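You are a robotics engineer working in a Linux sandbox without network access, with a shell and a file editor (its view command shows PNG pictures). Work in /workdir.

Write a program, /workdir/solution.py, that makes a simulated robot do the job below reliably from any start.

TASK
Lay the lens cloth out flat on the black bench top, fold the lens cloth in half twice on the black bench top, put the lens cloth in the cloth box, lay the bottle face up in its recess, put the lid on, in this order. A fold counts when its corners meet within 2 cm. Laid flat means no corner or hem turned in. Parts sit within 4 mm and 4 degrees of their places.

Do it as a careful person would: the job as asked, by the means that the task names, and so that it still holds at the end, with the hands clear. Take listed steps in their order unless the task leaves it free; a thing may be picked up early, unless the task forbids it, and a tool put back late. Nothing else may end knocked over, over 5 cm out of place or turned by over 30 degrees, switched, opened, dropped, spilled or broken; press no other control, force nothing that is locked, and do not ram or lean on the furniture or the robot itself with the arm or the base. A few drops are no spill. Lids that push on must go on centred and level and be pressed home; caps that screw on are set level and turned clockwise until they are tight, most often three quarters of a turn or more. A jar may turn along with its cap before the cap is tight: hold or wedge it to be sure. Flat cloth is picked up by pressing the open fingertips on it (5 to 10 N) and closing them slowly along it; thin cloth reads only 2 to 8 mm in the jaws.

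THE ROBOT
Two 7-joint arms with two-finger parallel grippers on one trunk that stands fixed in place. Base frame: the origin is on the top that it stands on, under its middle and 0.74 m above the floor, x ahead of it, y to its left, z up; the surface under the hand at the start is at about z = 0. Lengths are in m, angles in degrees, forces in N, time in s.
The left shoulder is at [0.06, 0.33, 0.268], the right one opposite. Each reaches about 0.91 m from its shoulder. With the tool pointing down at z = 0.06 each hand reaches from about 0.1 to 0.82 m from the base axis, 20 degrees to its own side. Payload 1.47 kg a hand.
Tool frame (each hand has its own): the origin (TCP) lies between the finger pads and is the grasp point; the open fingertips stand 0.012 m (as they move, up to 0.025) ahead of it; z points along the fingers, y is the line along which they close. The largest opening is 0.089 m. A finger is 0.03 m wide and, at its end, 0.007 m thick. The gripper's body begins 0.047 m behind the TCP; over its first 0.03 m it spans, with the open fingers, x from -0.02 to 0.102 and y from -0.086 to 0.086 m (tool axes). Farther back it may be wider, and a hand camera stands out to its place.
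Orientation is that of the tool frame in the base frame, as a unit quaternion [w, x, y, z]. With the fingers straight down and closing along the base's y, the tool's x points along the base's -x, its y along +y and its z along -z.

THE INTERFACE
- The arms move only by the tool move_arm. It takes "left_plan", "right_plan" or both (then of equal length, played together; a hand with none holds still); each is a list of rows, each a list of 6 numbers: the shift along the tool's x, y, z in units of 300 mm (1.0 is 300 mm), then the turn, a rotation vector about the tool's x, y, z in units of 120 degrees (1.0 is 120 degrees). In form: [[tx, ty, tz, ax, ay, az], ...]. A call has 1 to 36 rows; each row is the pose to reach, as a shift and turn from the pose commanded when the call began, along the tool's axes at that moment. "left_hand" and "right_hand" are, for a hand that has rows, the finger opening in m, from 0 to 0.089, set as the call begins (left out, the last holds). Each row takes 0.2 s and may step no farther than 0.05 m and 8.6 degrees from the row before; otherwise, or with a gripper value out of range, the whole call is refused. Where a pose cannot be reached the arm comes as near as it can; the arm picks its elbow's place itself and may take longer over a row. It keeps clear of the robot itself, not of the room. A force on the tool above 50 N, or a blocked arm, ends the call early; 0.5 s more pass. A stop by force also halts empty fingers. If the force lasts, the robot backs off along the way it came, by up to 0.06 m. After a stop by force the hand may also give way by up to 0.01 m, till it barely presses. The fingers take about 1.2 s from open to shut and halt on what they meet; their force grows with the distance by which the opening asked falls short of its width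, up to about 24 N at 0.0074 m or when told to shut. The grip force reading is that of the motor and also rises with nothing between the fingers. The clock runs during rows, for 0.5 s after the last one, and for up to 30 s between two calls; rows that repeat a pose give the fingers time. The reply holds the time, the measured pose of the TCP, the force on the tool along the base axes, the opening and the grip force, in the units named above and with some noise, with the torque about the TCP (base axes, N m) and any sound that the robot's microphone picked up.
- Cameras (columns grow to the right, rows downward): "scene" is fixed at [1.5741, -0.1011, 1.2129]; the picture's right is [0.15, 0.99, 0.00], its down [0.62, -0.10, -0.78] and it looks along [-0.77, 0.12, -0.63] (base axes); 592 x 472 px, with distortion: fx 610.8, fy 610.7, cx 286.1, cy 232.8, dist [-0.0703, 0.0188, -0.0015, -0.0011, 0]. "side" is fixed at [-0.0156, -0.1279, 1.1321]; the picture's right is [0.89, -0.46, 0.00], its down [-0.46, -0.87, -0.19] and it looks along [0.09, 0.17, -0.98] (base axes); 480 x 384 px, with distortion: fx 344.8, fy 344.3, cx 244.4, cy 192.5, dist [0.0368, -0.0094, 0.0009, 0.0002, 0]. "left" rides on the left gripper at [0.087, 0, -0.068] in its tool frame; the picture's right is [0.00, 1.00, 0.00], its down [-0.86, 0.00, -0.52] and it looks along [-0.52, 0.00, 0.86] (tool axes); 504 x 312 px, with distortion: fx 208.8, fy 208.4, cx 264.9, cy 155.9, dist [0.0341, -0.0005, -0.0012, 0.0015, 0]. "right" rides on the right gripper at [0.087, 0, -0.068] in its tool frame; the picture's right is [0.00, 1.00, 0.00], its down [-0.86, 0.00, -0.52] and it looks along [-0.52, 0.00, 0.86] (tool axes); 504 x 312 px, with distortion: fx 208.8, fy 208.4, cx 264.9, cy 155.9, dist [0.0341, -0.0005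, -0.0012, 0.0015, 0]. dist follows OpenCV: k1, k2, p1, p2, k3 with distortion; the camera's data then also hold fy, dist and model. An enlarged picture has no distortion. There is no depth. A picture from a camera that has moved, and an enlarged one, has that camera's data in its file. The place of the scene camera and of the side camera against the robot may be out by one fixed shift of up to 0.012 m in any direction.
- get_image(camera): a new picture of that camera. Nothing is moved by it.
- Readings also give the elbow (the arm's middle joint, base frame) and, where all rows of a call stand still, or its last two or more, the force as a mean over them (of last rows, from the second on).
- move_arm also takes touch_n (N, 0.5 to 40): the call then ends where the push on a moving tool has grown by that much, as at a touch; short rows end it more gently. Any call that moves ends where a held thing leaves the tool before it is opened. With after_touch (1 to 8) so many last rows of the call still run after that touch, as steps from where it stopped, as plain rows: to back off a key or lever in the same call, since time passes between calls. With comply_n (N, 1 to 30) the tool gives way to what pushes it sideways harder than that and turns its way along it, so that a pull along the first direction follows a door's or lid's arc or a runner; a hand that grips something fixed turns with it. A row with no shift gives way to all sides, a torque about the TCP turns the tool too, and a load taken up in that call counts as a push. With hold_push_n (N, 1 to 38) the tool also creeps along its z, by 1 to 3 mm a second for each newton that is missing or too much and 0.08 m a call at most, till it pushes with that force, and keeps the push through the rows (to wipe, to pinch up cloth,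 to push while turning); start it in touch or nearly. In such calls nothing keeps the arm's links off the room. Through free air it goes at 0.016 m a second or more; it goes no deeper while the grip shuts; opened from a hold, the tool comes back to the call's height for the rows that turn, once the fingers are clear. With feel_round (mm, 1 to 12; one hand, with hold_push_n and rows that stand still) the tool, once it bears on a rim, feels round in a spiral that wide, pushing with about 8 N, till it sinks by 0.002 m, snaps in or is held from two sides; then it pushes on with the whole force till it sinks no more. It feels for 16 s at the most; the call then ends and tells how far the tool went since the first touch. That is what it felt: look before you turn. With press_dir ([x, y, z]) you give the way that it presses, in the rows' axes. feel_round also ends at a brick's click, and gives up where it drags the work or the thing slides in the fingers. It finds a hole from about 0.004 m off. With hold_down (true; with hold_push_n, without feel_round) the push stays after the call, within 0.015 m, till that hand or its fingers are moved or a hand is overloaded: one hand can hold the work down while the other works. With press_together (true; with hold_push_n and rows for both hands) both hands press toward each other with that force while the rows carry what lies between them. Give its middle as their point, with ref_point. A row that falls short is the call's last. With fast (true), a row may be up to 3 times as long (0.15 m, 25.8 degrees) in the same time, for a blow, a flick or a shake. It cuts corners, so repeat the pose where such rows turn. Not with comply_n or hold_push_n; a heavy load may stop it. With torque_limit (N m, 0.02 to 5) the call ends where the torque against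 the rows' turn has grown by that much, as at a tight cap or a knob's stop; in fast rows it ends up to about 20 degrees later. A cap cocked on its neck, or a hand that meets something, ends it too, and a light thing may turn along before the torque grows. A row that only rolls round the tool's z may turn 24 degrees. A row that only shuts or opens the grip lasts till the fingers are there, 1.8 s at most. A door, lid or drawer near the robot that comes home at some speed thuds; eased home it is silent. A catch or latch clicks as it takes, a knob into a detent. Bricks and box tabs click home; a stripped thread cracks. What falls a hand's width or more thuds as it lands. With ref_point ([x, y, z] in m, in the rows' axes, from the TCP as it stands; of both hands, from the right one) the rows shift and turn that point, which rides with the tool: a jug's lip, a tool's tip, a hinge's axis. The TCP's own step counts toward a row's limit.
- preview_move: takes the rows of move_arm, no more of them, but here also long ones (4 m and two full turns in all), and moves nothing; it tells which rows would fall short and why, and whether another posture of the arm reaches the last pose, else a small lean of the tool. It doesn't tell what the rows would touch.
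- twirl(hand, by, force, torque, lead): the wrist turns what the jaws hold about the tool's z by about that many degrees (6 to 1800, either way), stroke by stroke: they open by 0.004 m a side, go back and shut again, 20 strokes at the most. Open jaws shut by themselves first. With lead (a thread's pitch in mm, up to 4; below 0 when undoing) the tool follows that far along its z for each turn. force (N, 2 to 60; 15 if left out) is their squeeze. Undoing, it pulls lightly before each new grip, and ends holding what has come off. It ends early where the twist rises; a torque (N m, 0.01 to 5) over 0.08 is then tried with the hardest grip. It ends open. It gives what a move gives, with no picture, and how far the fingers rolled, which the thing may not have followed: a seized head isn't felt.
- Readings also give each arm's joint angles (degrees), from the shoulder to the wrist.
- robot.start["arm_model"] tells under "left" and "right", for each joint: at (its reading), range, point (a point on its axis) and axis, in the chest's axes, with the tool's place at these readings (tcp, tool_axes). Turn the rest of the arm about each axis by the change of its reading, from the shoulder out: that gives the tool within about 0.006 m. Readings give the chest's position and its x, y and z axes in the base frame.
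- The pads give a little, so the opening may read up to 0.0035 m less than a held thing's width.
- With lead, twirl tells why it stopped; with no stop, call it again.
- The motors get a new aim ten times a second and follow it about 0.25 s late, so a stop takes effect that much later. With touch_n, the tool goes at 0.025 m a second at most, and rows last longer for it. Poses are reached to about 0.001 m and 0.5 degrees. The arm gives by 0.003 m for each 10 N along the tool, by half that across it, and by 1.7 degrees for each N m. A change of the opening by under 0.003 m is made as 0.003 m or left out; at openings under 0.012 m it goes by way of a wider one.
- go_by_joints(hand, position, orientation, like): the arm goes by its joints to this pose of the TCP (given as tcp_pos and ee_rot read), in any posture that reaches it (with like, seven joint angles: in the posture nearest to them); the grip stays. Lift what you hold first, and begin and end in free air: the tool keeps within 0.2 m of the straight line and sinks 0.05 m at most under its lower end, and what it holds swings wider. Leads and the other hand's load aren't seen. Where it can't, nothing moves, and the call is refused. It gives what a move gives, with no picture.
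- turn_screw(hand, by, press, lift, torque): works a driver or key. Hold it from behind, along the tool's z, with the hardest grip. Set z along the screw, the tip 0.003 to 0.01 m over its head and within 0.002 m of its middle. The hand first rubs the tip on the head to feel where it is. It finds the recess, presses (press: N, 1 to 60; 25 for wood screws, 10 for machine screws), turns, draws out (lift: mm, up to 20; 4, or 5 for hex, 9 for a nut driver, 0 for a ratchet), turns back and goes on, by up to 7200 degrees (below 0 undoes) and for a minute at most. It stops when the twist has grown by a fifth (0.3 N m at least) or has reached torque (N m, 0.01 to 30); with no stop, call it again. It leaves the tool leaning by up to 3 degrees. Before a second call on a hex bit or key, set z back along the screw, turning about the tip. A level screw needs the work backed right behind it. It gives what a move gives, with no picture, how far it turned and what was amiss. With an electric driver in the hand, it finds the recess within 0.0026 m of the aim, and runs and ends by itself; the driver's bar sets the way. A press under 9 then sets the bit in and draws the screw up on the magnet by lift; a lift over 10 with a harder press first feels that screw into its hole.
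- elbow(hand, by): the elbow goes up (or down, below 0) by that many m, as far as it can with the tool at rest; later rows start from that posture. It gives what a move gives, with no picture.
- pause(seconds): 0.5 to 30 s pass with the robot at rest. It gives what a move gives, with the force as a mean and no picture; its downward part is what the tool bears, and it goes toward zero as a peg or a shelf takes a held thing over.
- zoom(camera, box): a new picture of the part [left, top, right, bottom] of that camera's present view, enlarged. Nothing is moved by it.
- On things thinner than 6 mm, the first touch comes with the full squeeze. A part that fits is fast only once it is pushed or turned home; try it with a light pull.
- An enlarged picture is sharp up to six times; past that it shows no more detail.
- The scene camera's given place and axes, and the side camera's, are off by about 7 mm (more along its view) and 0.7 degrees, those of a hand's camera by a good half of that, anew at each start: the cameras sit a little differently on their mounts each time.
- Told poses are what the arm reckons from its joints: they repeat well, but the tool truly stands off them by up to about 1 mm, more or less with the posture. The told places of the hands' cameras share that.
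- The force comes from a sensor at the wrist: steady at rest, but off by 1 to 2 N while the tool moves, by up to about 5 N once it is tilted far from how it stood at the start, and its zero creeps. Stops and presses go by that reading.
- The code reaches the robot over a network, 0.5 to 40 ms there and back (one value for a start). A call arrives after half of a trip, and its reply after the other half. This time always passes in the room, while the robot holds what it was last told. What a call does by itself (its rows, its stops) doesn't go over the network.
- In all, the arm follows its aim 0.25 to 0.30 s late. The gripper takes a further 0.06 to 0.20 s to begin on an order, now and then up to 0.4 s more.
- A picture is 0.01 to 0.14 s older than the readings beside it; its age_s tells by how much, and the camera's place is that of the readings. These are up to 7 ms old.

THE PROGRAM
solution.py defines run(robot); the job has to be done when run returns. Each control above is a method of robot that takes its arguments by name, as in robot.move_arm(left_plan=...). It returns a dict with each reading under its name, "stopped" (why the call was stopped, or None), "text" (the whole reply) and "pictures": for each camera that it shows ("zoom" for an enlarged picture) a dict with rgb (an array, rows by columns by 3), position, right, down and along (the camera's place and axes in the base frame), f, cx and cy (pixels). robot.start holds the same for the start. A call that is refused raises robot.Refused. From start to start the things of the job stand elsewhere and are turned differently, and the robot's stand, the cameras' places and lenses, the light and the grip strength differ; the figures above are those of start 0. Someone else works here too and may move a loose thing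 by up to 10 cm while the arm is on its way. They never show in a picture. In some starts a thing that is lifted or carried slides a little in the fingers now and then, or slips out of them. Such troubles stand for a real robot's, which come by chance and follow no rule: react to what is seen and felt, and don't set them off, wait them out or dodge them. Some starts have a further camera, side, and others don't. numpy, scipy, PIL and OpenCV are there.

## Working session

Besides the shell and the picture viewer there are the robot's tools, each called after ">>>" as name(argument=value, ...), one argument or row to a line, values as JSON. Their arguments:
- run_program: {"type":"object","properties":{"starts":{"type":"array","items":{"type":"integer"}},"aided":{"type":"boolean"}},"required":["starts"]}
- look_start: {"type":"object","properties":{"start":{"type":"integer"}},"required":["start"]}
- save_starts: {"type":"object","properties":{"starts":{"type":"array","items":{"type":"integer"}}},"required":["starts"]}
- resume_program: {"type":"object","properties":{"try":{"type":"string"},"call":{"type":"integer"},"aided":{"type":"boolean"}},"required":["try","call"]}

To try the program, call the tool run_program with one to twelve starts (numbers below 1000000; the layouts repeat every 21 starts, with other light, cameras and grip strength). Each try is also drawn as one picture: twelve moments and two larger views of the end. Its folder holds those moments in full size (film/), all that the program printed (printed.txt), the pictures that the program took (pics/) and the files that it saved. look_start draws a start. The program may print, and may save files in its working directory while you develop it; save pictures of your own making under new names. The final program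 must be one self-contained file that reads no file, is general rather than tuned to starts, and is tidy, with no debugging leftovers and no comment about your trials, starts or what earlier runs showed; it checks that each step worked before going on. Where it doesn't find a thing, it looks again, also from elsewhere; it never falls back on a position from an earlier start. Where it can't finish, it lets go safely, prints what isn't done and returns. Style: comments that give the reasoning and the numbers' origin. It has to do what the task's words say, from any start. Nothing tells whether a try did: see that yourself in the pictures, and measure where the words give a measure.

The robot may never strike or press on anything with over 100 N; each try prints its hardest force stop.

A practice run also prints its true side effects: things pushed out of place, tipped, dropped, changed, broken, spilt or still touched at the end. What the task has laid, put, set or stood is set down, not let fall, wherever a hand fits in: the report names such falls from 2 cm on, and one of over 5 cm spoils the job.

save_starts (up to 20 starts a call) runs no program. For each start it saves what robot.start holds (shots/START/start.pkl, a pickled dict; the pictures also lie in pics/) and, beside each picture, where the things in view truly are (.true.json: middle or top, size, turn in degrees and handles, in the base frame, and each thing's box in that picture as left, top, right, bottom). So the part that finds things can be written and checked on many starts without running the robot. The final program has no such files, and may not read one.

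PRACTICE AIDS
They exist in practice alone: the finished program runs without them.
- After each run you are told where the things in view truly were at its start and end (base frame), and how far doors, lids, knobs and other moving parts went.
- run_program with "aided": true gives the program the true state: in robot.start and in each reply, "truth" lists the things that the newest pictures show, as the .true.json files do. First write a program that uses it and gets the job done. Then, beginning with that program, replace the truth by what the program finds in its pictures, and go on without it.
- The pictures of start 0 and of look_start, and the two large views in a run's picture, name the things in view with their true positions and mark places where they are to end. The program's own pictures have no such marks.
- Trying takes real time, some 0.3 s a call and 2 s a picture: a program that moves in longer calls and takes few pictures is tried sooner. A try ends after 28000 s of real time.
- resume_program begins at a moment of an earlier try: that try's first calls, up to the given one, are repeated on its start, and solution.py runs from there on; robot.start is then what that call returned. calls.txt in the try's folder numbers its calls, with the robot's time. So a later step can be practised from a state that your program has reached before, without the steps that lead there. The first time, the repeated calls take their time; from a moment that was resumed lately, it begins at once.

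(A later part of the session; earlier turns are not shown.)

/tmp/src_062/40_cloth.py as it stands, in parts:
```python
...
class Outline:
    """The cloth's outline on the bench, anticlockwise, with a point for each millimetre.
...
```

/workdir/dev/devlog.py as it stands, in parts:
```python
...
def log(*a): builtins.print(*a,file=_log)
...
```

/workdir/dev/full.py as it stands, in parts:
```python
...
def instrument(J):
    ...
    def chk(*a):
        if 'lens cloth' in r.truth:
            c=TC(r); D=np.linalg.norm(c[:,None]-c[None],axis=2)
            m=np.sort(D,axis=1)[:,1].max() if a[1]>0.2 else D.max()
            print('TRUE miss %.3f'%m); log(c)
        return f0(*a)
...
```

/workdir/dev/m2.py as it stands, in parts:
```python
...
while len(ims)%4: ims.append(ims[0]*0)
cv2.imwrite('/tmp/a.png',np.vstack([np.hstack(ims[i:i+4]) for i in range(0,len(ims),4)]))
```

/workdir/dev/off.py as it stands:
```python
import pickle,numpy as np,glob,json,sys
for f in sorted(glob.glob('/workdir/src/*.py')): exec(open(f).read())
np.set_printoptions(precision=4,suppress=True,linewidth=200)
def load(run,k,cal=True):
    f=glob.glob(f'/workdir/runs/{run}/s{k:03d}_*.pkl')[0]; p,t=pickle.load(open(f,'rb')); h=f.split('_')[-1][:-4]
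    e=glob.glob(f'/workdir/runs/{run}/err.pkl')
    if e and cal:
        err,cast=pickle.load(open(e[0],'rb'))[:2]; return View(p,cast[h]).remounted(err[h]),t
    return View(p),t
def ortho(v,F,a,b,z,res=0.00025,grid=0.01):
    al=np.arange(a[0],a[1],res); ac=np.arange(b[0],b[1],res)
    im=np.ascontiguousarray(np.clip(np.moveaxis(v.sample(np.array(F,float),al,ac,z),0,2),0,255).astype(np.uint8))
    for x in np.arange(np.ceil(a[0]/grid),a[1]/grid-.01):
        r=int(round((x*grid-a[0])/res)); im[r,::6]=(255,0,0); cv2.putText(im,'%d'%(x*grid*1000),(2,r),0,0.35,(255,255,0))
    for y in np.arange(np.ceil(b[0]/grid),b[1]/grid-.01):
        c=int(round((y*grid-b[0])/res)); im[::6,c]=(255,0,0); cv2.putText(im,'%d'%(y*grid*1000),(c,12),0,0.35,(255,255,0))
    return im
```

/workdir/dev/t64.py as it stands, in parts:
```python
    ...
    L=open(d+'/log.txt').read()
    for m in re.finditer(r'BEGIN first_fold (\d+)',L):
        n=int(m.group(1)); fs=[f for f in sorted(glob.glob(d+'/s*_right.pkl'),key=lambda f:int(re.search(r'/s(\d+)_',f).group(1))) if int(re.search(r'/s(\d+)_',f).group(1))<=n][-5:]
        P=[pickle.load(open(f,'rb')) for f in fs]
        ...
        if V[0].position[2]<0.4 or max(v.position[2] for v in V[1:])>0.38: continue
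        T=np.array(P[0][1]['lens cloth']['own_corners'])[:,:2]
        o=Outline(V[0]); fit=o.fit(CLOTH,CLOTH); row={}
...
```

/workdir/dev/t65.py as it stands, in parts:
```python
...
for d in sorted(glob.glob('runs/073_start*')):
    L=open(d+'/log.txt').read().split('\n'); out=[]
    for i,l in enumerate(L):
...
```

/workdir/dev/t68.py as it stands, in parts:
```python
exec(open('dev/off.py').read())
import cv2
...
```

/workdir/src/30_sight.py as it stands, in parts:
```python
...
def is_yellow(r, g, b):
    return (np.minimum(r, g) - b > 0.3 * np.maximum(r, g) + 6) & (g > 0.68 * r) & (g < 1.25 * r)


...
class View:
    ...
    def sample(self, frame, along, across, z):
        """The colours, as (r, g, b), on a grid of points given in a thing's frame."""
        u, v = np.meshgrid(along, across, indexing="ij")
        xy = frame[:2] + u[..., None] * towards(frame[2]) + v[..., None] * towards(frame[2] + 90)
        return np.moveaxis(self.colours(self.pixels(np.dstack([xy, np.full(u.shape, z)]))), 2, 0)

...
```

```bash
cd /workdir && cat > dev/t66.py <<'E'
import re,glob,numpy as np,ast,pickle,os,sys
exec(open('dev/off.py').read())
ims=[]
def pic(run,x,F,A,B,res=0.0008):
    v,t=load(run,x); c=np.array(t['lens cloth']['own_corners'])
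    if F is None: F=[*Outline(v).middle,0]
    al=np.arange(A[0],A[1],res)[:int((A[1]-A[0])/res)]; ac=np.arange(B[0],B[1],res)
    g=np.moveaxis(v.sample(np.array(F,float),al,ac,0.002),0,2); y=is_yellow(*np.moveaxis(g,2,0)); md=np.median(g[y],axis=0); g[y]=md*0.85+(g[y]-md)*2.5
    im=np.ascontiguousarray(np.clip(g,0,255).astype(np.uint8)[::-1,::-1,::-1])
    for i,p in enumerate(c):
        u=(int((F[1]+B[1]-p[1])/res),int((F[0]+A[1]-p[0])/res)); cv2.circle(im,u,2,(0,0,255),-1); cv2.putText(im,'%d:%d'%(i,p[2]*1000),(u[0]+4-30*(u[0]>400),u[1]+(14 if i%2 else 0)),0,0.45,(255,0,0))
    return im
for a in sys.argv[1:]:
    run,k=a.split(':'); k=int(k)
    d='runs/'+run; L=open(d+'/log.txt').read()
    m=list(re.finditer(r'BEGIN first_fold (\d+)',L))[k]; n=int(m.group(1))
    ns=sorted(int(re.search(r'/s(\d+)_',f).group(1)) for f in glob.glob(d+'/s*_right.pkl'))
    a=[x for x in ns if x<=n][-5]; b=[x for x in ns if x>n][0]
    im=np.hstack([pic(run,a,None,(-0.18,0.18),(-0.18,0.18)),pic(run,b,None,(-0.18,0.18),(-0.11,0.11))]); cv2.putText(im,run,(120,180),0,0.5,(0,0,0)); ims.append(im)
ims+=[ims[0]*0]*(-len(ims)%2)
cv2.imwrite('/tmp/a.png',np.vstack([np.hstack(ims[i:i+2]) for i in range(0,len(ims),2)]))
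E
python3 dev/t66.py 073_start117:0 073_start119:0 073_start119:1 073_start119:2 073_start115:0 073_start118:0
```

```text
(no output)
```

View /tmp/a.png

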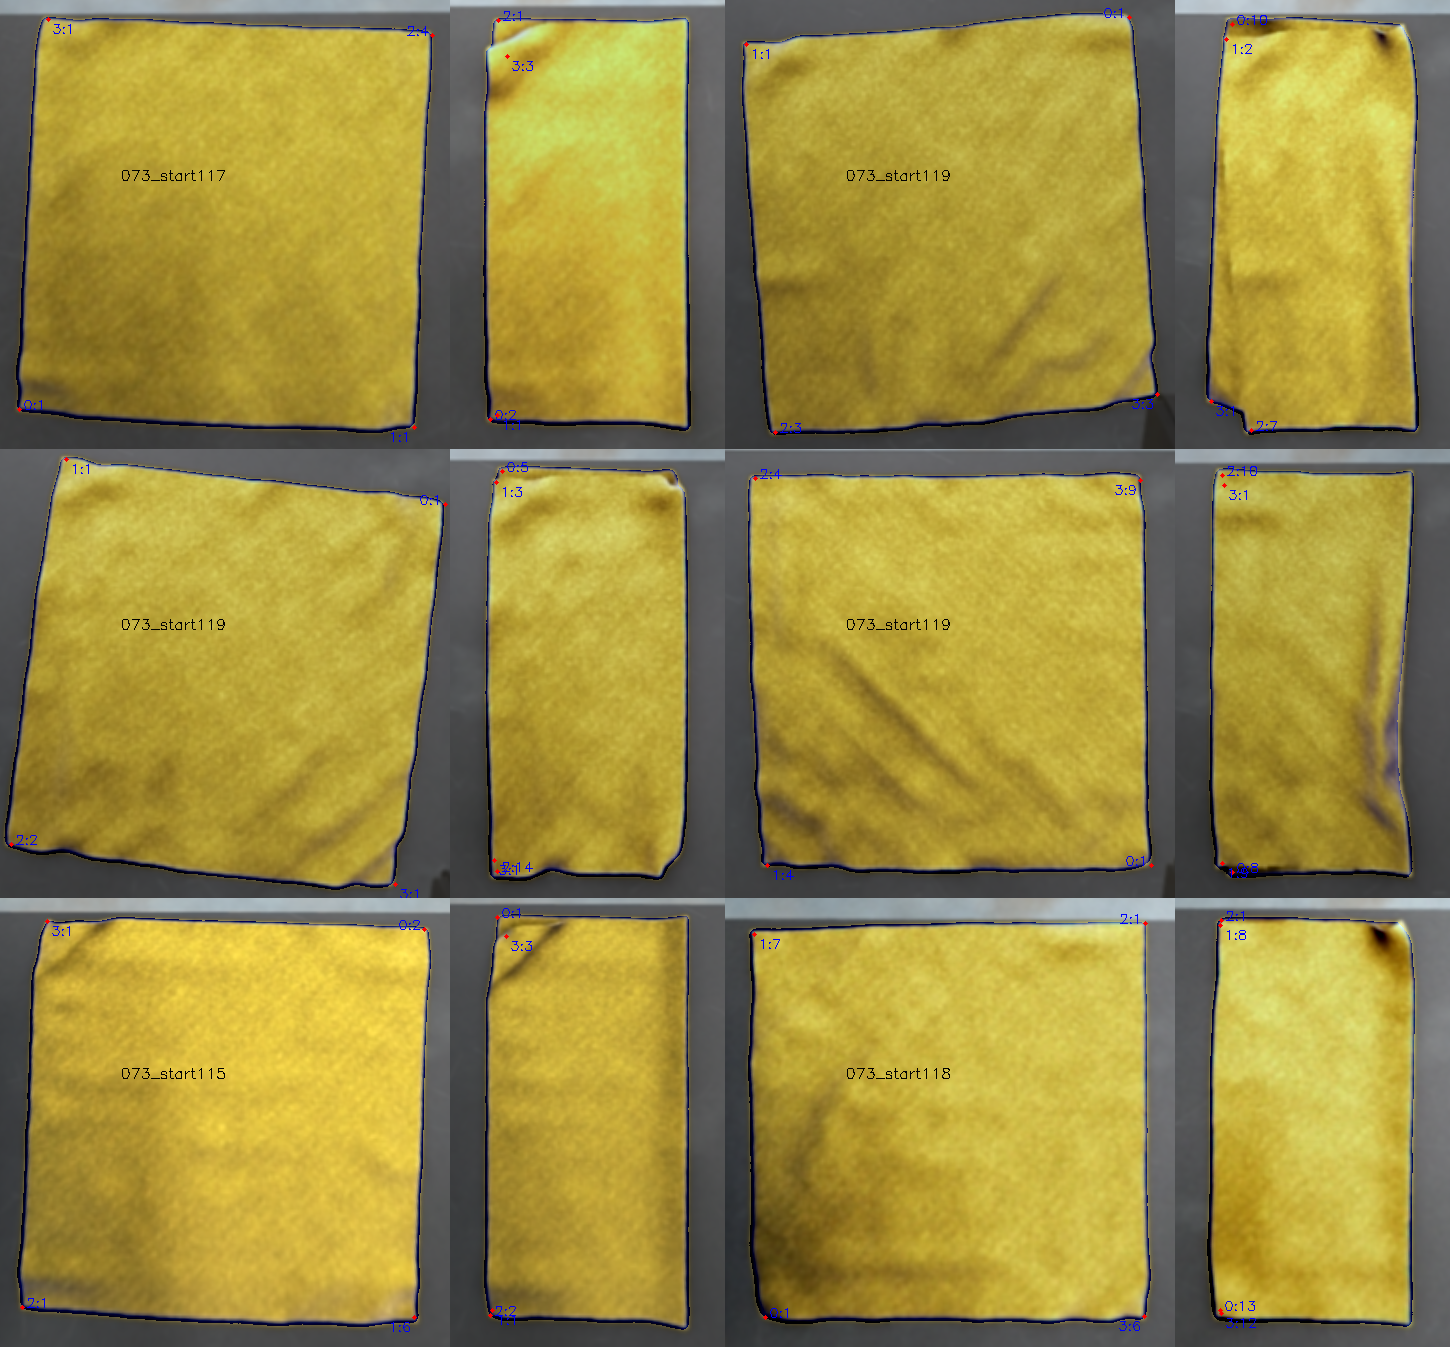

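```bash
cd /workdir && for n in $(grep -a -n "BEGIN first_fold" runs/073_start119/log.txt | cut -d: -f1); do sed -n "$((n-16)),$((n+60))p" runs/073_start119/log.txt | grep -a -E "^     (left|right)|cloth|PRINT|BEGIN|!!" | cut -c1-150 | awk 'NR<=52'; echo; done | grep -a -v "0.42  *-*0.4[45]" | cut -c1-135 | head -150
```

```text
     right [  0.136   0.104   0.124  50.187  -5.759 -12.087] F [0.0, -0.2, -0.4] w 0.0888 0.0 j [73, -3, 7, 143, -7, 26, 37]
   cloth [[0.492, -0.151, 0.001], [0.471, 0.155, 0.001], [0.16, 0.132, 0.003], [0.191, -0.174, 0.003]] 0.98 top 0.01
PRINT corner [0.154 0.137] 7 1
     right [ 0.213 -0.004  0.16  65.25   0.089 -0.351] F [0.1, 0.0, -0.4] w 0.0888 0.0 j [63, -16, 1, 145, 0, 50, 0]
     right [  0.138  -0.144   0.115 -41.003 -18.193  12.216] F [-0.4, -0.1, -0.5] w 0.0888 0.1 j [58, -45, 32, 170, 3, 59, 119]
   cloth [[0.492, -0.151, 0.001], [0.471, 0.155, 0.001], [0.16, 0.132, 0.003], [0.191, -0.174, 0.003]] 0.98 top 0.01
PRINT corner [ 0.183 -0.175] 8 0
     right [  0.466  -0.186   0.12   49.502 -12.161 -11.814] F [-0.2, -0.1, -0.5] w 0.0888 0.1 j [27, -5, -9, 147, 17, 23, -46]
   cloth [[0.492, -0.151, 0.001], [0.471, 0.155, 0.001], [0.16, 0.132, 0.003], [0.191, -0.174, 0.003]] 0.98 top 0.01
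PRINT corner [ 0.497 -0.153] 6 0
BEGIN first_fold 215
     right [ 0.419 -0.45   0.26  -0.115 -0.344  0.   ] F [-0.2, -0.1, -0.5] w 0.0888 0.1 j [-16, -18, -2, 130, 0, 67, -17]
     right [ 0.185 -0.007  0.12   1.948 -0.002  0.115] F [-0.1, -0.1, -0.4] w 0.0888 0.1 j [64, -13, 4, 150, 1, 43, 65]
     left [ 0.463  0.003  0.12   1.49  -0.113 -0.116] F [0.4, 0.0, 0.1] w 0.0701 0.0 j [38, 16, 0, 114, 0, 48, 41]
     left [0.463 0.002 0.04  2.062 0.227 0.119] F [0.3, 0.3, 0.1] w 0.0401 0.0 j [38, 25, 1, 116, 0, 37, 41]
     right [ 0.186 -0.006  0.04   1.375 -0.112 -0.231] F [-0.2, -0.1, -0.3] w 0.0396 0.0 j [62, 0, 6, 154, 0, 25, 67]
     left [ 0.464  0.002  0.026  1.948 -0.002  0.115] F [0.4, 0.1, 0.6] w 0.0401 0.2 j [38, 27, 1, 116, 0, 35, 41]
     right [ 0.185 -0.006  0.026  1.948 -0.113 -0.117] F [0.0, -0.1, -0.3] w 0.0396 0.1 j [62, 2, 6, 154, 0, 22, 67]
   !! ["stopped in row 1 (left hand): the force on the tool changed by as much as was asked; the commanded pose now lies on the row's l
     left [ 0.465  0.001  0.026  1.948 -0.233  0.225] F [-0.8, 0.0, 8.2] w 0.0403 0.9 j [38, 27, 0, 116, 0, 35, 41]
     right [ 0.186 -0.005  0.025  1.948 -0.113 -0.117] F [-1.7, -2.0, 9.2] w 0.0401 0.9 j [62, 3, 6, 154, 0, 22, 67]
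     left [ 0.466  0.002  0.027  2.062 -0.464  0.335] F [0.4, 1.3, 8.2] w 0.0288 2.0 j [38, 27, 0, 117, 0, 35, 41]
     right [ 0.186 -0.005  0.026  1.948 -0.223 -0.348] F [-0.9, -0.6, 8.6] w 0.0283 1.6 j [62, 2, 6, 154, 0, 22, 67]
     left [ 0.465  0.002  0.027  1.719 -0.234  0.34 ] F [0.4, 1.4, 8.3] w 0.0144 1.8 j [37, 27, 1, 117, 0, 35, 41]
     right [ 0.186 -0.004  0.026  1.833 -0.107 -0.46 ] F [-0.1, -0.1, 6.3] w 0.0137 0.0 j [62, 2, 6, 154, 0, 22, 67]
     left [ 0.465  0.001  0.026  1.719 -0.465  0.451] F [1.3, -0.2, 6.9] w 0.0031 4.4 j [38, 27, 1, 117, 0, 35, 41]
     right [ 0.186 -0.004  0.026  1.833 -0.109 -0.346] F [-0.4, -0.2, 7.7] w 0.0041 3.0 j [62, 2, 6, 154, 0, 22, 67]
     left [0.465 0.001 0.027 1.719 0.113 0.116] F [0.4, 0.3, 2.4] w 0.0096 0.1 j [38, 27, 1, 116, 0, 36, 41]
     right [ 0.186 -0.005  0.027  1.833  0.005 -0.344] F [0.1, -0.3, 0.6] w 0.0079 0.1 j [62, 2, 6, 154, 0, 22, 67]
     left [0.465 0.    0.027 1.719 0.113 0.116] F [0.2, 0.3, 2.2] w 0.0029 8.9 j [38, 27, 1, 116, 0, 36, 41]
     right [ 0.186 -0.004  0.026  1.833  0.005 -0.344] F [0.1, -0.4, -0.1] w 0.0024 17.0 j [62, 2, 6, 154, 0, 22, 67]
     left [0.463 0.002 0.044 1.719 0.113 0.116] F [0.4, 0.4, 0.0] w 0.0024 8.8 j [38, 24, 1, 116, 0, 38, 41]
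     right [ 0.185 -0.007  0.046  1.833 -0.12   0.342] F [0.0, -0.1, -0.7] w 0.0024 16.9 j [62, -1, 6, 154, 0, 27, 67]
     left [ 0.462  0.002  0.198  1.719 -0.002  0.115] F [0.5, 0.1, -0.1] w 0.0024 7.6 j [37, 10, 1, 108, 0, 60, 41]
     right [ 0.185 -0.007  0.198  1.833 -0.118  0.227] F [0.2, -0.3, -0.7] w 0.0029 16.7 j [61, -22, 7, 143, 2, 58, 64]
     left [ 0.483  0.1    0.188  0.    -0.     0.115] F [0.4, 0.1, 0.3] w 0.0024 7.6 j [30, 4, -2, 118, 0, 57, 28]
     right [ 0.205  0.101  0.188  0.     0.344 -0.344] F [0.0, -0.4, -0.7] w 0.0024 16.6 j [60, 0, 10, 124, 0, 55, 70]
     left [ 0.483 -0.123  0.034  0.115  0.    -0.344] F [0.3, 0.6, 0.4] w 0.0024 8.1 j [44, 42, 3, 88, -3, 49, 49]
     right [ 0.206 -0.124  0.035 -0.    -0.344  0.115] F [-0.1, -0.1, -0.3] w 0.0024 17.2 j [54, -16, 0, 172, 0, 23, 55]
     left [ 0.483 -0.123  0.033  0.    -0.    -0.344] F [0.7, 0.3, 0.5] w 0.0137 0.1 j [44, 42, 3, 88, -3, 48, 49]
     right [ 0.206 -0.124  0.035 -0.    -0.344  0.115] F [-0.1, -0.2, -0.6] w 0.0137 0.1 j [54, -16, 0, 172, 0, 23, 55]
     left [ 0.482 -0.134  0.14   0.115 -0.     0.115] F [0.6, 0.2, 0.3] w 0.0137 0.0 j [44, 35, 4, 82, -2, 62, 49]
     right [ 0.205 -0.134  0.14  -0.115  3.905  5.158] F [0.1, -0.2, -0.7] w 0.0137 0.0 j [55, -34, -1, 162, 0, 59, 54]
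     right [  0.31   -0.06    0.329  -0.116 -17.945   0.248] F [0.0, -0.2, -0.6] w 0.0137 0.0 j [40, -31, 12, 132, -8, 67, 54]
     right [  0.31   -0.06    0.328  -0.116 -17.945   0.248] F [-0.2, -0.1, -0.6] w 0.0888 0.0 j [40, -31, 12, 132, -8, 67, 54]
   cloth [[0.508, 0.012, 0.01], [0.496, 0.017, 0.002], [0.183, -0.003, 0.007], [0.206, 0.029, 0.001]] 0.51 top 0.019
PRINT TRUE miss 0.040

PRINT corner [ 0.14  -0.148] 10 0
     right [  0.411  -0.22    0.115  38.162 -17.984 -12.199] F [-0.5, -0.5, -1.2] w 0.0888 0.0 j [28, -18, -12, 165, 12, 13, -34]
   cloth [[0.454, -0.187, 0.001], [0.49, 0.116, 0.001], [0.182, 0.16, 0.002], [0.15, -0.147, 0.001]] 0.99 top 0.01
PRINT corner [ 0.456 -0.189] 4 0
     right [  0.519   0.079   0.115 127.809  11.853 -18.002] F [-0.5, -0.6, -1.4] w 0.0888 0.0 j [32, 34, 3, 90, 23, 57, -106]
   cloth [[0.454, -0.187, 0.001], [0.49, 0.116, 0.001], [0.182, 0.16, 0.002], [0.15, -0.147, 0.001]] 0.99 top 0.01
PRINT corner [0.49  0.123] 3 0
     right [  0.145   0.135   0.12   38.115 -12.053 -11.95 ] F [-0.5, -0.5, -1.2] w 0.0888 0.0 j [76, 2, 5, 137, -22, 27, 62]
   cloth [[0.454, -0.187, 0.001], [0.49, 0.116, 0.001], [0.182, 0.16, 0.002], [0.15, -0.147, 0.001]] 0.99 top 0.01
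PRINT corner [0.178 0.166] 5 1
BEGIN first_fold 451
     right [ 0.421 -0.45   0.26   0.344  0.229  0.115] F [-0.6, -0.7, -1.2] w 0.0888 0.0 j [-15, -18, -2, 130, 0, 68, -17]
     right [ 0.178  0.008  0.119 -7.91   0.016  0.229] F [-0.3, -0.4, -1.2] w 0.0888 0.0 j [61, -11, 9, 148, 2, 43, 76]
     left [ 0.452 -0.031  0.119 -7.681 -0.023 -0.343] F [0.2, -0.5, 0.2] w 0.0696 0.1 j [41, 19, 0, 110, 0, 50, 35]
     left [ 0.453 -0.031  0.041 -8.024 -0.09   0.351] F [0.0, -0.3, 0.6] w 0.0396 0.0 j [41, 27, 1, 113, 0, 38, 34]
     right [ 0.177  0.008  0.04  -7.91  -0.024 -0.343] F [-0.3, -0.6, -1.3] w 0.0403 0.1 j [59, 1, 11, 152, 0, 25, 79]
     left [ 0.452 -0.03   0.026 -8.024 -0.098  0.237] F [0.5, -0.3, 1.6] w 0.0396 0.2 j [41, 28, 1, 114, 0, 36, 35]
     right [ 0.179  0.008  0.026 -8.024 -0.221  0.13 ] F [-0.5, -0.4, -0.9] w 0.0403 0.0 j [59, 4, 10, 152, -2, 23, 80]
   !! ["stopped in row 1 (left hand): the force on the tool changed by as much as was asked; the commanded pose now lies on the row's l
     left [ 0.453 -0.031  0.026 -8.147 -0.327  0.253] F [-1.3, 1.1, 7.5] w 0.0401 1.3 j [41, 29, 1, 114, 0, 36, 35]
     right [ 0.179  0.01   0.025 -7.91  -0.244 -0.213] F [-0.8, -1.2, 8.3] w 0.0396 0.4 j [59, 4, 10, 152, -2, 23, 80]
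     left [ 0.454 -0.031  0.026 -8.024 -0.335  0.138] F [-0.1, 1.2, 9.0] w 0.0281 1.1 j [41, 29, 1, 113, 0, 37, 35]
     right [ 0.179  0.009  0.026 -7.91  -0.244 -0.213] F [-0.7, -2.4, 10.5] w 0.0305 1.6 j [59, 4, 11, 152, -2, 23, 80]
     left [ 0.454 -0.032  0.027 -8.375 -0.204  0.36 ] F [-0.3, 0.3, 8.2] w 0.0125 1.4 j [41, 29, 1, 113, 0, 36, 34]
     right [ 0.179  0.01   0.027 -7.91  -0.26  -0.441] F [-1.3, -1.3, 7.3] w 0.0132 1.0 j [59, 4, 11, 152, -2, 23, 80]
     left [ 0.453 -0.032  0.026 -8.375 -0.309  0.482] F [-0.3, 0.0, 8.5] w 0.0031 6.0 j [41, 29, 1, 113, 0, 36, 34]
     right [ 0.179  0.01   0.026 -7.91  -0.359 -0.205] F [-1.3, -1.2, 7.7] w 0.0029 26.3 j [59, 4, 11, 152, -2, 23, 80]
     left [ 0.453 -0.032  0.027 -8.375 -0.432  0.376] F [0.5, -0.2, 1.3] w 0.0096 0.0 j [41, 28, 1, 113, -1, 36, 34]
     left [ 0.454 -0.033  0.026 -8.375 -0.424  0.491] F [0.5, 0.1, 2.0] w 0.0029 8.3 j [41, 29, 1, 113, -1, 36, 34]
     left [ 0.452 -0.03   0.045 -8.375  0.114 -0.008] F [0.4, -0.4, 0.3] w 0.0029 8.1 j [41, 26, 1, 113, 0, 39, 34]
     right [ 0.178  0.007  0.045 -7.91  -0.008 -0.114] F [-0.1, -0.6, -1.2] w 0.0024 25.6 j [59, 0, 11, 152, 0, 27, 78]
     left [ 0.452 -0.03   0.197 -8.375  0.123  0.106] F [0.0, -0.2, 0.0] w 0.0029 7.9 j [40, 13, 2, 105, 0, 61, 34]
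     right [ 0.178  0.008  0.198 -7.91  -0.008 -0.114] F [-0.3, -0.4, -1.5] w 0.0024 26.3 j [58, -20, 11, 141, 4, 57, 74]
     left [ 0.482  0.1    0.188  0.229 -0.     0.115] F [0.2, -0.5, 0.1] w 0.0029 8.1 j [32, 4, -3, 118, 0, 56, 28]
     right [ 0.206  0.1    0.187  0.    -0.115  0.229] F [-0.3, -0.4, -1.6] w 0.0024 25.6 j [57, 0, 13, 124, 0, 56, 71]
     left [ 0.483 -0.124  0.034  0.229 -0.     0.115] F [0.0, -0.2, 0.8] w 0.0029 7.9 j [45, 42, 2, 89, -1, 48, 48]
     right [ 0.206 -0.123  0.034 -0.115 -0.    -0.115] F [-0.2, -0.1, -0.9] w 0.0024 26.3 j [52, -15, 2, 172, 1, 23, 53]
     left [ 0.483 -0.124  0.034  0.229 -0.     0.115] F [0.1, -0.1, 0.3] w 0.0137 0.0 j [45, 42, 2, 89, -1, 48, 48]
     right [ 0.206 -0.123  0.034  0.     0.115 -0.115] F [-0.2, -0.5, -1.3] w 0.0137 0.0 j [52, -15, 2, 172, 1, 23, 53]
     left [ 0.483 -0.134  0.14  -0.229  0.115 -0.   ] F [0.4, -0.2, -0.2] w 0.0137 0.0 j [45, 35, 2, 82, -1, 62, 48]
     right [ 0.206 -0.134  0.14  -0.     3.552  5.157] F [-0.4, -0.5, -1.3] w 0.0137 0.0 j [52, -34, 1, 161, 0, 59, 53]
     right [  0.31   -0.06    0.328   0.    -17.945  -0.   ] F [-0.3, -0.6, -1.1] w 0.0137 0.0 j [40, -31, 12, 133, -8, 66, 53]
     right [  0.31   -0.06    0.328   0.    -17.945  -0.   ] F [-0.5, -0.6, -1.2] w 0.0888 0.1 j [40, -31, 12, 133, -8, 66, 53]
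   cloth [[0.507, 0.006, 0.005], [0.498, 0.011, 0.003], [0.187, 0.01, 0.014], [0.196, 0.012, 0.001]] 0.5 top 0.024
PRINT TRUE miss 0.016

PRINT corner [0.494 0.171] 5 2
     right [  0.149   0.127   0.119  45.926 -11.931 -11.924] F [-0.7, -0.5, -1.1] w 0.0888 0.0 j [73, 1, 7, 139, -22, 27, 54]
   cloth [[0.184, -0.153, 0.001], [0.184, 0.154, 0.004], [0.493, 0.164, 0.004], [0.492, -0.144, 0.009]] 1.0 top 0.009
PRINT corner [0.181 0.159] 6 2
     right [  0.147  -0.119   0.119 -44.678 -11.807  11.815] F [-0.9, -0.3, -1.3] w 0.0888 0.0 j [56, -36, 25, 165, 0, 57, 120]
   cloth [[0.184, -0.153, 0.001], [0.184, 0.154, 0.004], [0.493, 0.164, 0.004], [0.492, -0.144, 0.009]] 1.0 top 0.009
PRINT corner [ 0.178 -0.151] 4 0
     right [  0.464  -0.179   0.119  45.454 -11.883 -11.838] F [-0.8, -0.6, -1.3] w 0.0888 0.0 j [27, -5, -8, 147, 16, 22, -40]
   cloth [[0.184, -0.153, 0.001], [0.184, 0.154, 0.004], [0.493, 0.164, 0.004], [0.492, -0.144, 0.009]] 1.0 top 0.009
PRINT corner [ 0.495 -0.147] 5 5
BEGIN first_fold 697
     right [0.199 0.005 0.12  1.146 0.113 0.116] F [-0.5, -0.5, -1.5] w 0.0888 0.1 j [62, -10, 4, 147, 1, 43, 65]
     left [ 0.473  0.013  0.121  1.375 -0.113 -0.116] F [0.5, -0.3, 0.3] w 0.0703 0.1 j [36, 16, 0, 114, 0, 49, 39]
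     left [0.474 0.01  0.04  1.26  0.228 0.117] F [0.2, -0.3, 0.0] w 0.0396 0.2 j [36, 26, 1, 116, 0, 38, 39]
     right [ 0.199  0.005  0.04   1.833 -0.224 -0.347] F [-0.9, -0.6, -1.2] w 0.0396 0.1 j [61, 2, 5, 151, 0, 25, 66]
     left [ 0.474  0.011  0.026  1.375 -0.001  0.115] F [0.4, -0.1, 1.2] w 0.0396 0.4 j [36, 27, 1, 116, 0, 36, 39]
     right [0.199 0.004 0.026 1.26  0.227 0.232] F [-0.5, -0.5, -0.5] w 0.0401 0.4 j [61, 5, 5, 151, 0, 24, 66]
   !! ["stopped in row 1 (left hand): the force on the tool changed by as much as was asked; the commanded pose now lies on the row's l
     left [ 0.474  0.01   0.026  1.375 -0.231  0.112] F [-0.9, 0.9, 7.3] w 0.0396 0.3 j [36, 27, 1, 116, 0, 35, 39]
     right [0.199 0.006 0.025 1.375 0.226 0.232] F [-1.9, -3.2, 10.8] w 0.0408 2.4 j [61, 5, 5, 150, -1, 24, 66]
     left [ 0.475  0.01   0.026  1.49  -0.576  0.222] F [0.4, 0.5, 8.3] w 0.0305 1.1 j [36, 27, 0, 116, -1, 35, 39]
     right [ 0.2    0.007  0.026  1.49   0.116 -0.113] F [-1.6, -1.1, 9.5] w 0.0288 1.3 j [61, 5, 6, 150, -1, 23, 66]
     left [ 0.475  0.01   0.027  1.49  -0.576  0.222] F [-0.2, -0.4, 8.1] w 0.012 0.1 j [36, 27, 0, 116, -1, 35, 39]
     right [ 0.2    0.007  0.027  1.375 -0.344 -0.004] F [0.5, -0.5, 7.1] w 0.0125 0.2 j [61, 5, 5, 151, -1, 23, 67]
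     left [ 0.475  0.01   0.026  1.604 -0.234  0.34 ] F [-0.3, 0.8, 7.8] w 0.0036 2.5 j [36, 27, 1, 116, 0, 35, 39]
     right [ 0.2    0.006  0.026  1.49  -0.116  0.113] F [-0.8, -1.9, 8.1] w 0.0041 3.3 j [61, 5, 6, 150, -1, 23, 67]
     left [ 0.475  0.009  0.027  1.604 -0.234  0.34 ] F [0.5, -0.4, 1.3] w 0.0096 0.1 j [36, 27, 1, 116, 0, 35, 39]
     right [ 0.2    0.006  0.027  1.49  -0.116  0.113] F [-0.6, -0.6, -0.5] w 0.0096 0.0 j [61, 5, 6, 150, -1, 24, 67]
     left [ 0.475  0.009  0.027  1.604 -0.234  0.34 ] F [0.4, -0.3, 1.9] w 0.0029 9.7 j [36, 27, 1, 116, 0, 35, 39]
     right [ 0.2    0.006  0.026  1.49  -0.116  0.113] F [-0.4, -0.6, 1.0] w 0.0029 10.9 j [61, 5, 6, 150, -1, 24, 67]
     left [ 0.473  0.012  0.044  1.604 -0.111 -0.231] F [0.5, -0.2, -0.6] w 0.0029 10.0 j [36, 25, 0, 116, -1, 38, 40]
     right [ 0.198  0.004  0.045  1.49  -0.116  0.113] F [-0.5, -0.3, -1.2] w 0.0029 10.5 j [61, 1, 6, 151, 0, 27, 66]
     left [ 0.473  0.011  0.198  1.49  -0.228 -0.118] F [0.6, -0.1, -0.2] w 0.0029 9.5 j [36, 11, 1, 108, 0, 60, 39]
     right [ 0.199  0.005  0.198  1.49  -0.116  0.113] F [-0.7, -0.5, -1.8] w 0.0029 10.9 j [60, -18, 7, 141, 2, 57, 63]
     left [ 0.483  0.1    0.187 -0.229  0.229  0.114] F [0.6, -0.6, -0.5] w 0.0029 9.6 j [30, 4, -1, 118, 0, 57, 28]
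     right [ 0.208  0.1    0.187 -0.229  0.229 -0.   ] F [-0.7, -0.7, -1.2] w 0.0029 10.3 j [60, 0, 10, 124, 0, 56, 71]
     left [ 0.484 -0.124  0.034  0.229 -0.114 -0.115] F [0.6, -0.1, 0.0] w 0.0029 9.7 j [44, 42, 3, 88, -3, 48, 49]
     right [ 0.208 -0.124  0.035  0.229 -0.229 -0.   ] F [-0.8, -0.5, 0.6] w 0.0029 11.0 j [54, -16, 0, 172, 0, 23, 54]
     left [ 0.484 -0.124  0.034  0.115 -0.114 -0.115] F [0.6, -0.3, 0.0] w 0.0137 0.0 j [44, 42, 3, 88, -3, 48, 49]
     right [ 0.208 -0.124  0.034  0.229 -0.229 -0.   ] F [-0.8, -0.6, -1.4] w 0.0139 0.0 j [54, -15, 0, 172, 0, 23, 54]
     left [ 0.483 -0.133  0.14   0.229 -0.114 -0.115] F [0.3, -0.5, -0.1] w 0.0137 0.2 j [44, 35, 4, 82, -2, 62, 49]
     right [ 0.207 -0.133  0.141 -0.459  3.805  4.917] F [-0.7, -0.7, -1.4] w 0.0139 0.1 j [54, -34, -1, 161, 0, 59, 54]
     right [  0.31   -0.06    0.328  -0.    -17.945   0.115] F [-0.8, -0.5, -1.3] w 0.0139 0.1 j [40, -31, 12, 133, -8, 67, 53]
     right [  0.309  -0.06    0.328  -0.    -17.945   0.115] F [-0.6, -0.7, -1.3] w 0.0883 0.0 j [40, -31, 12, 133, -8, 67, 53]
   cloth [[0.188, 0.008, 0.008], [0.195, 0.016, 0.009], [0.506, 0.016, 0.01], [0.498, 0.014, 0.001]] 0.49 top 0.025
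PRINT TRUE miss 0.012
```

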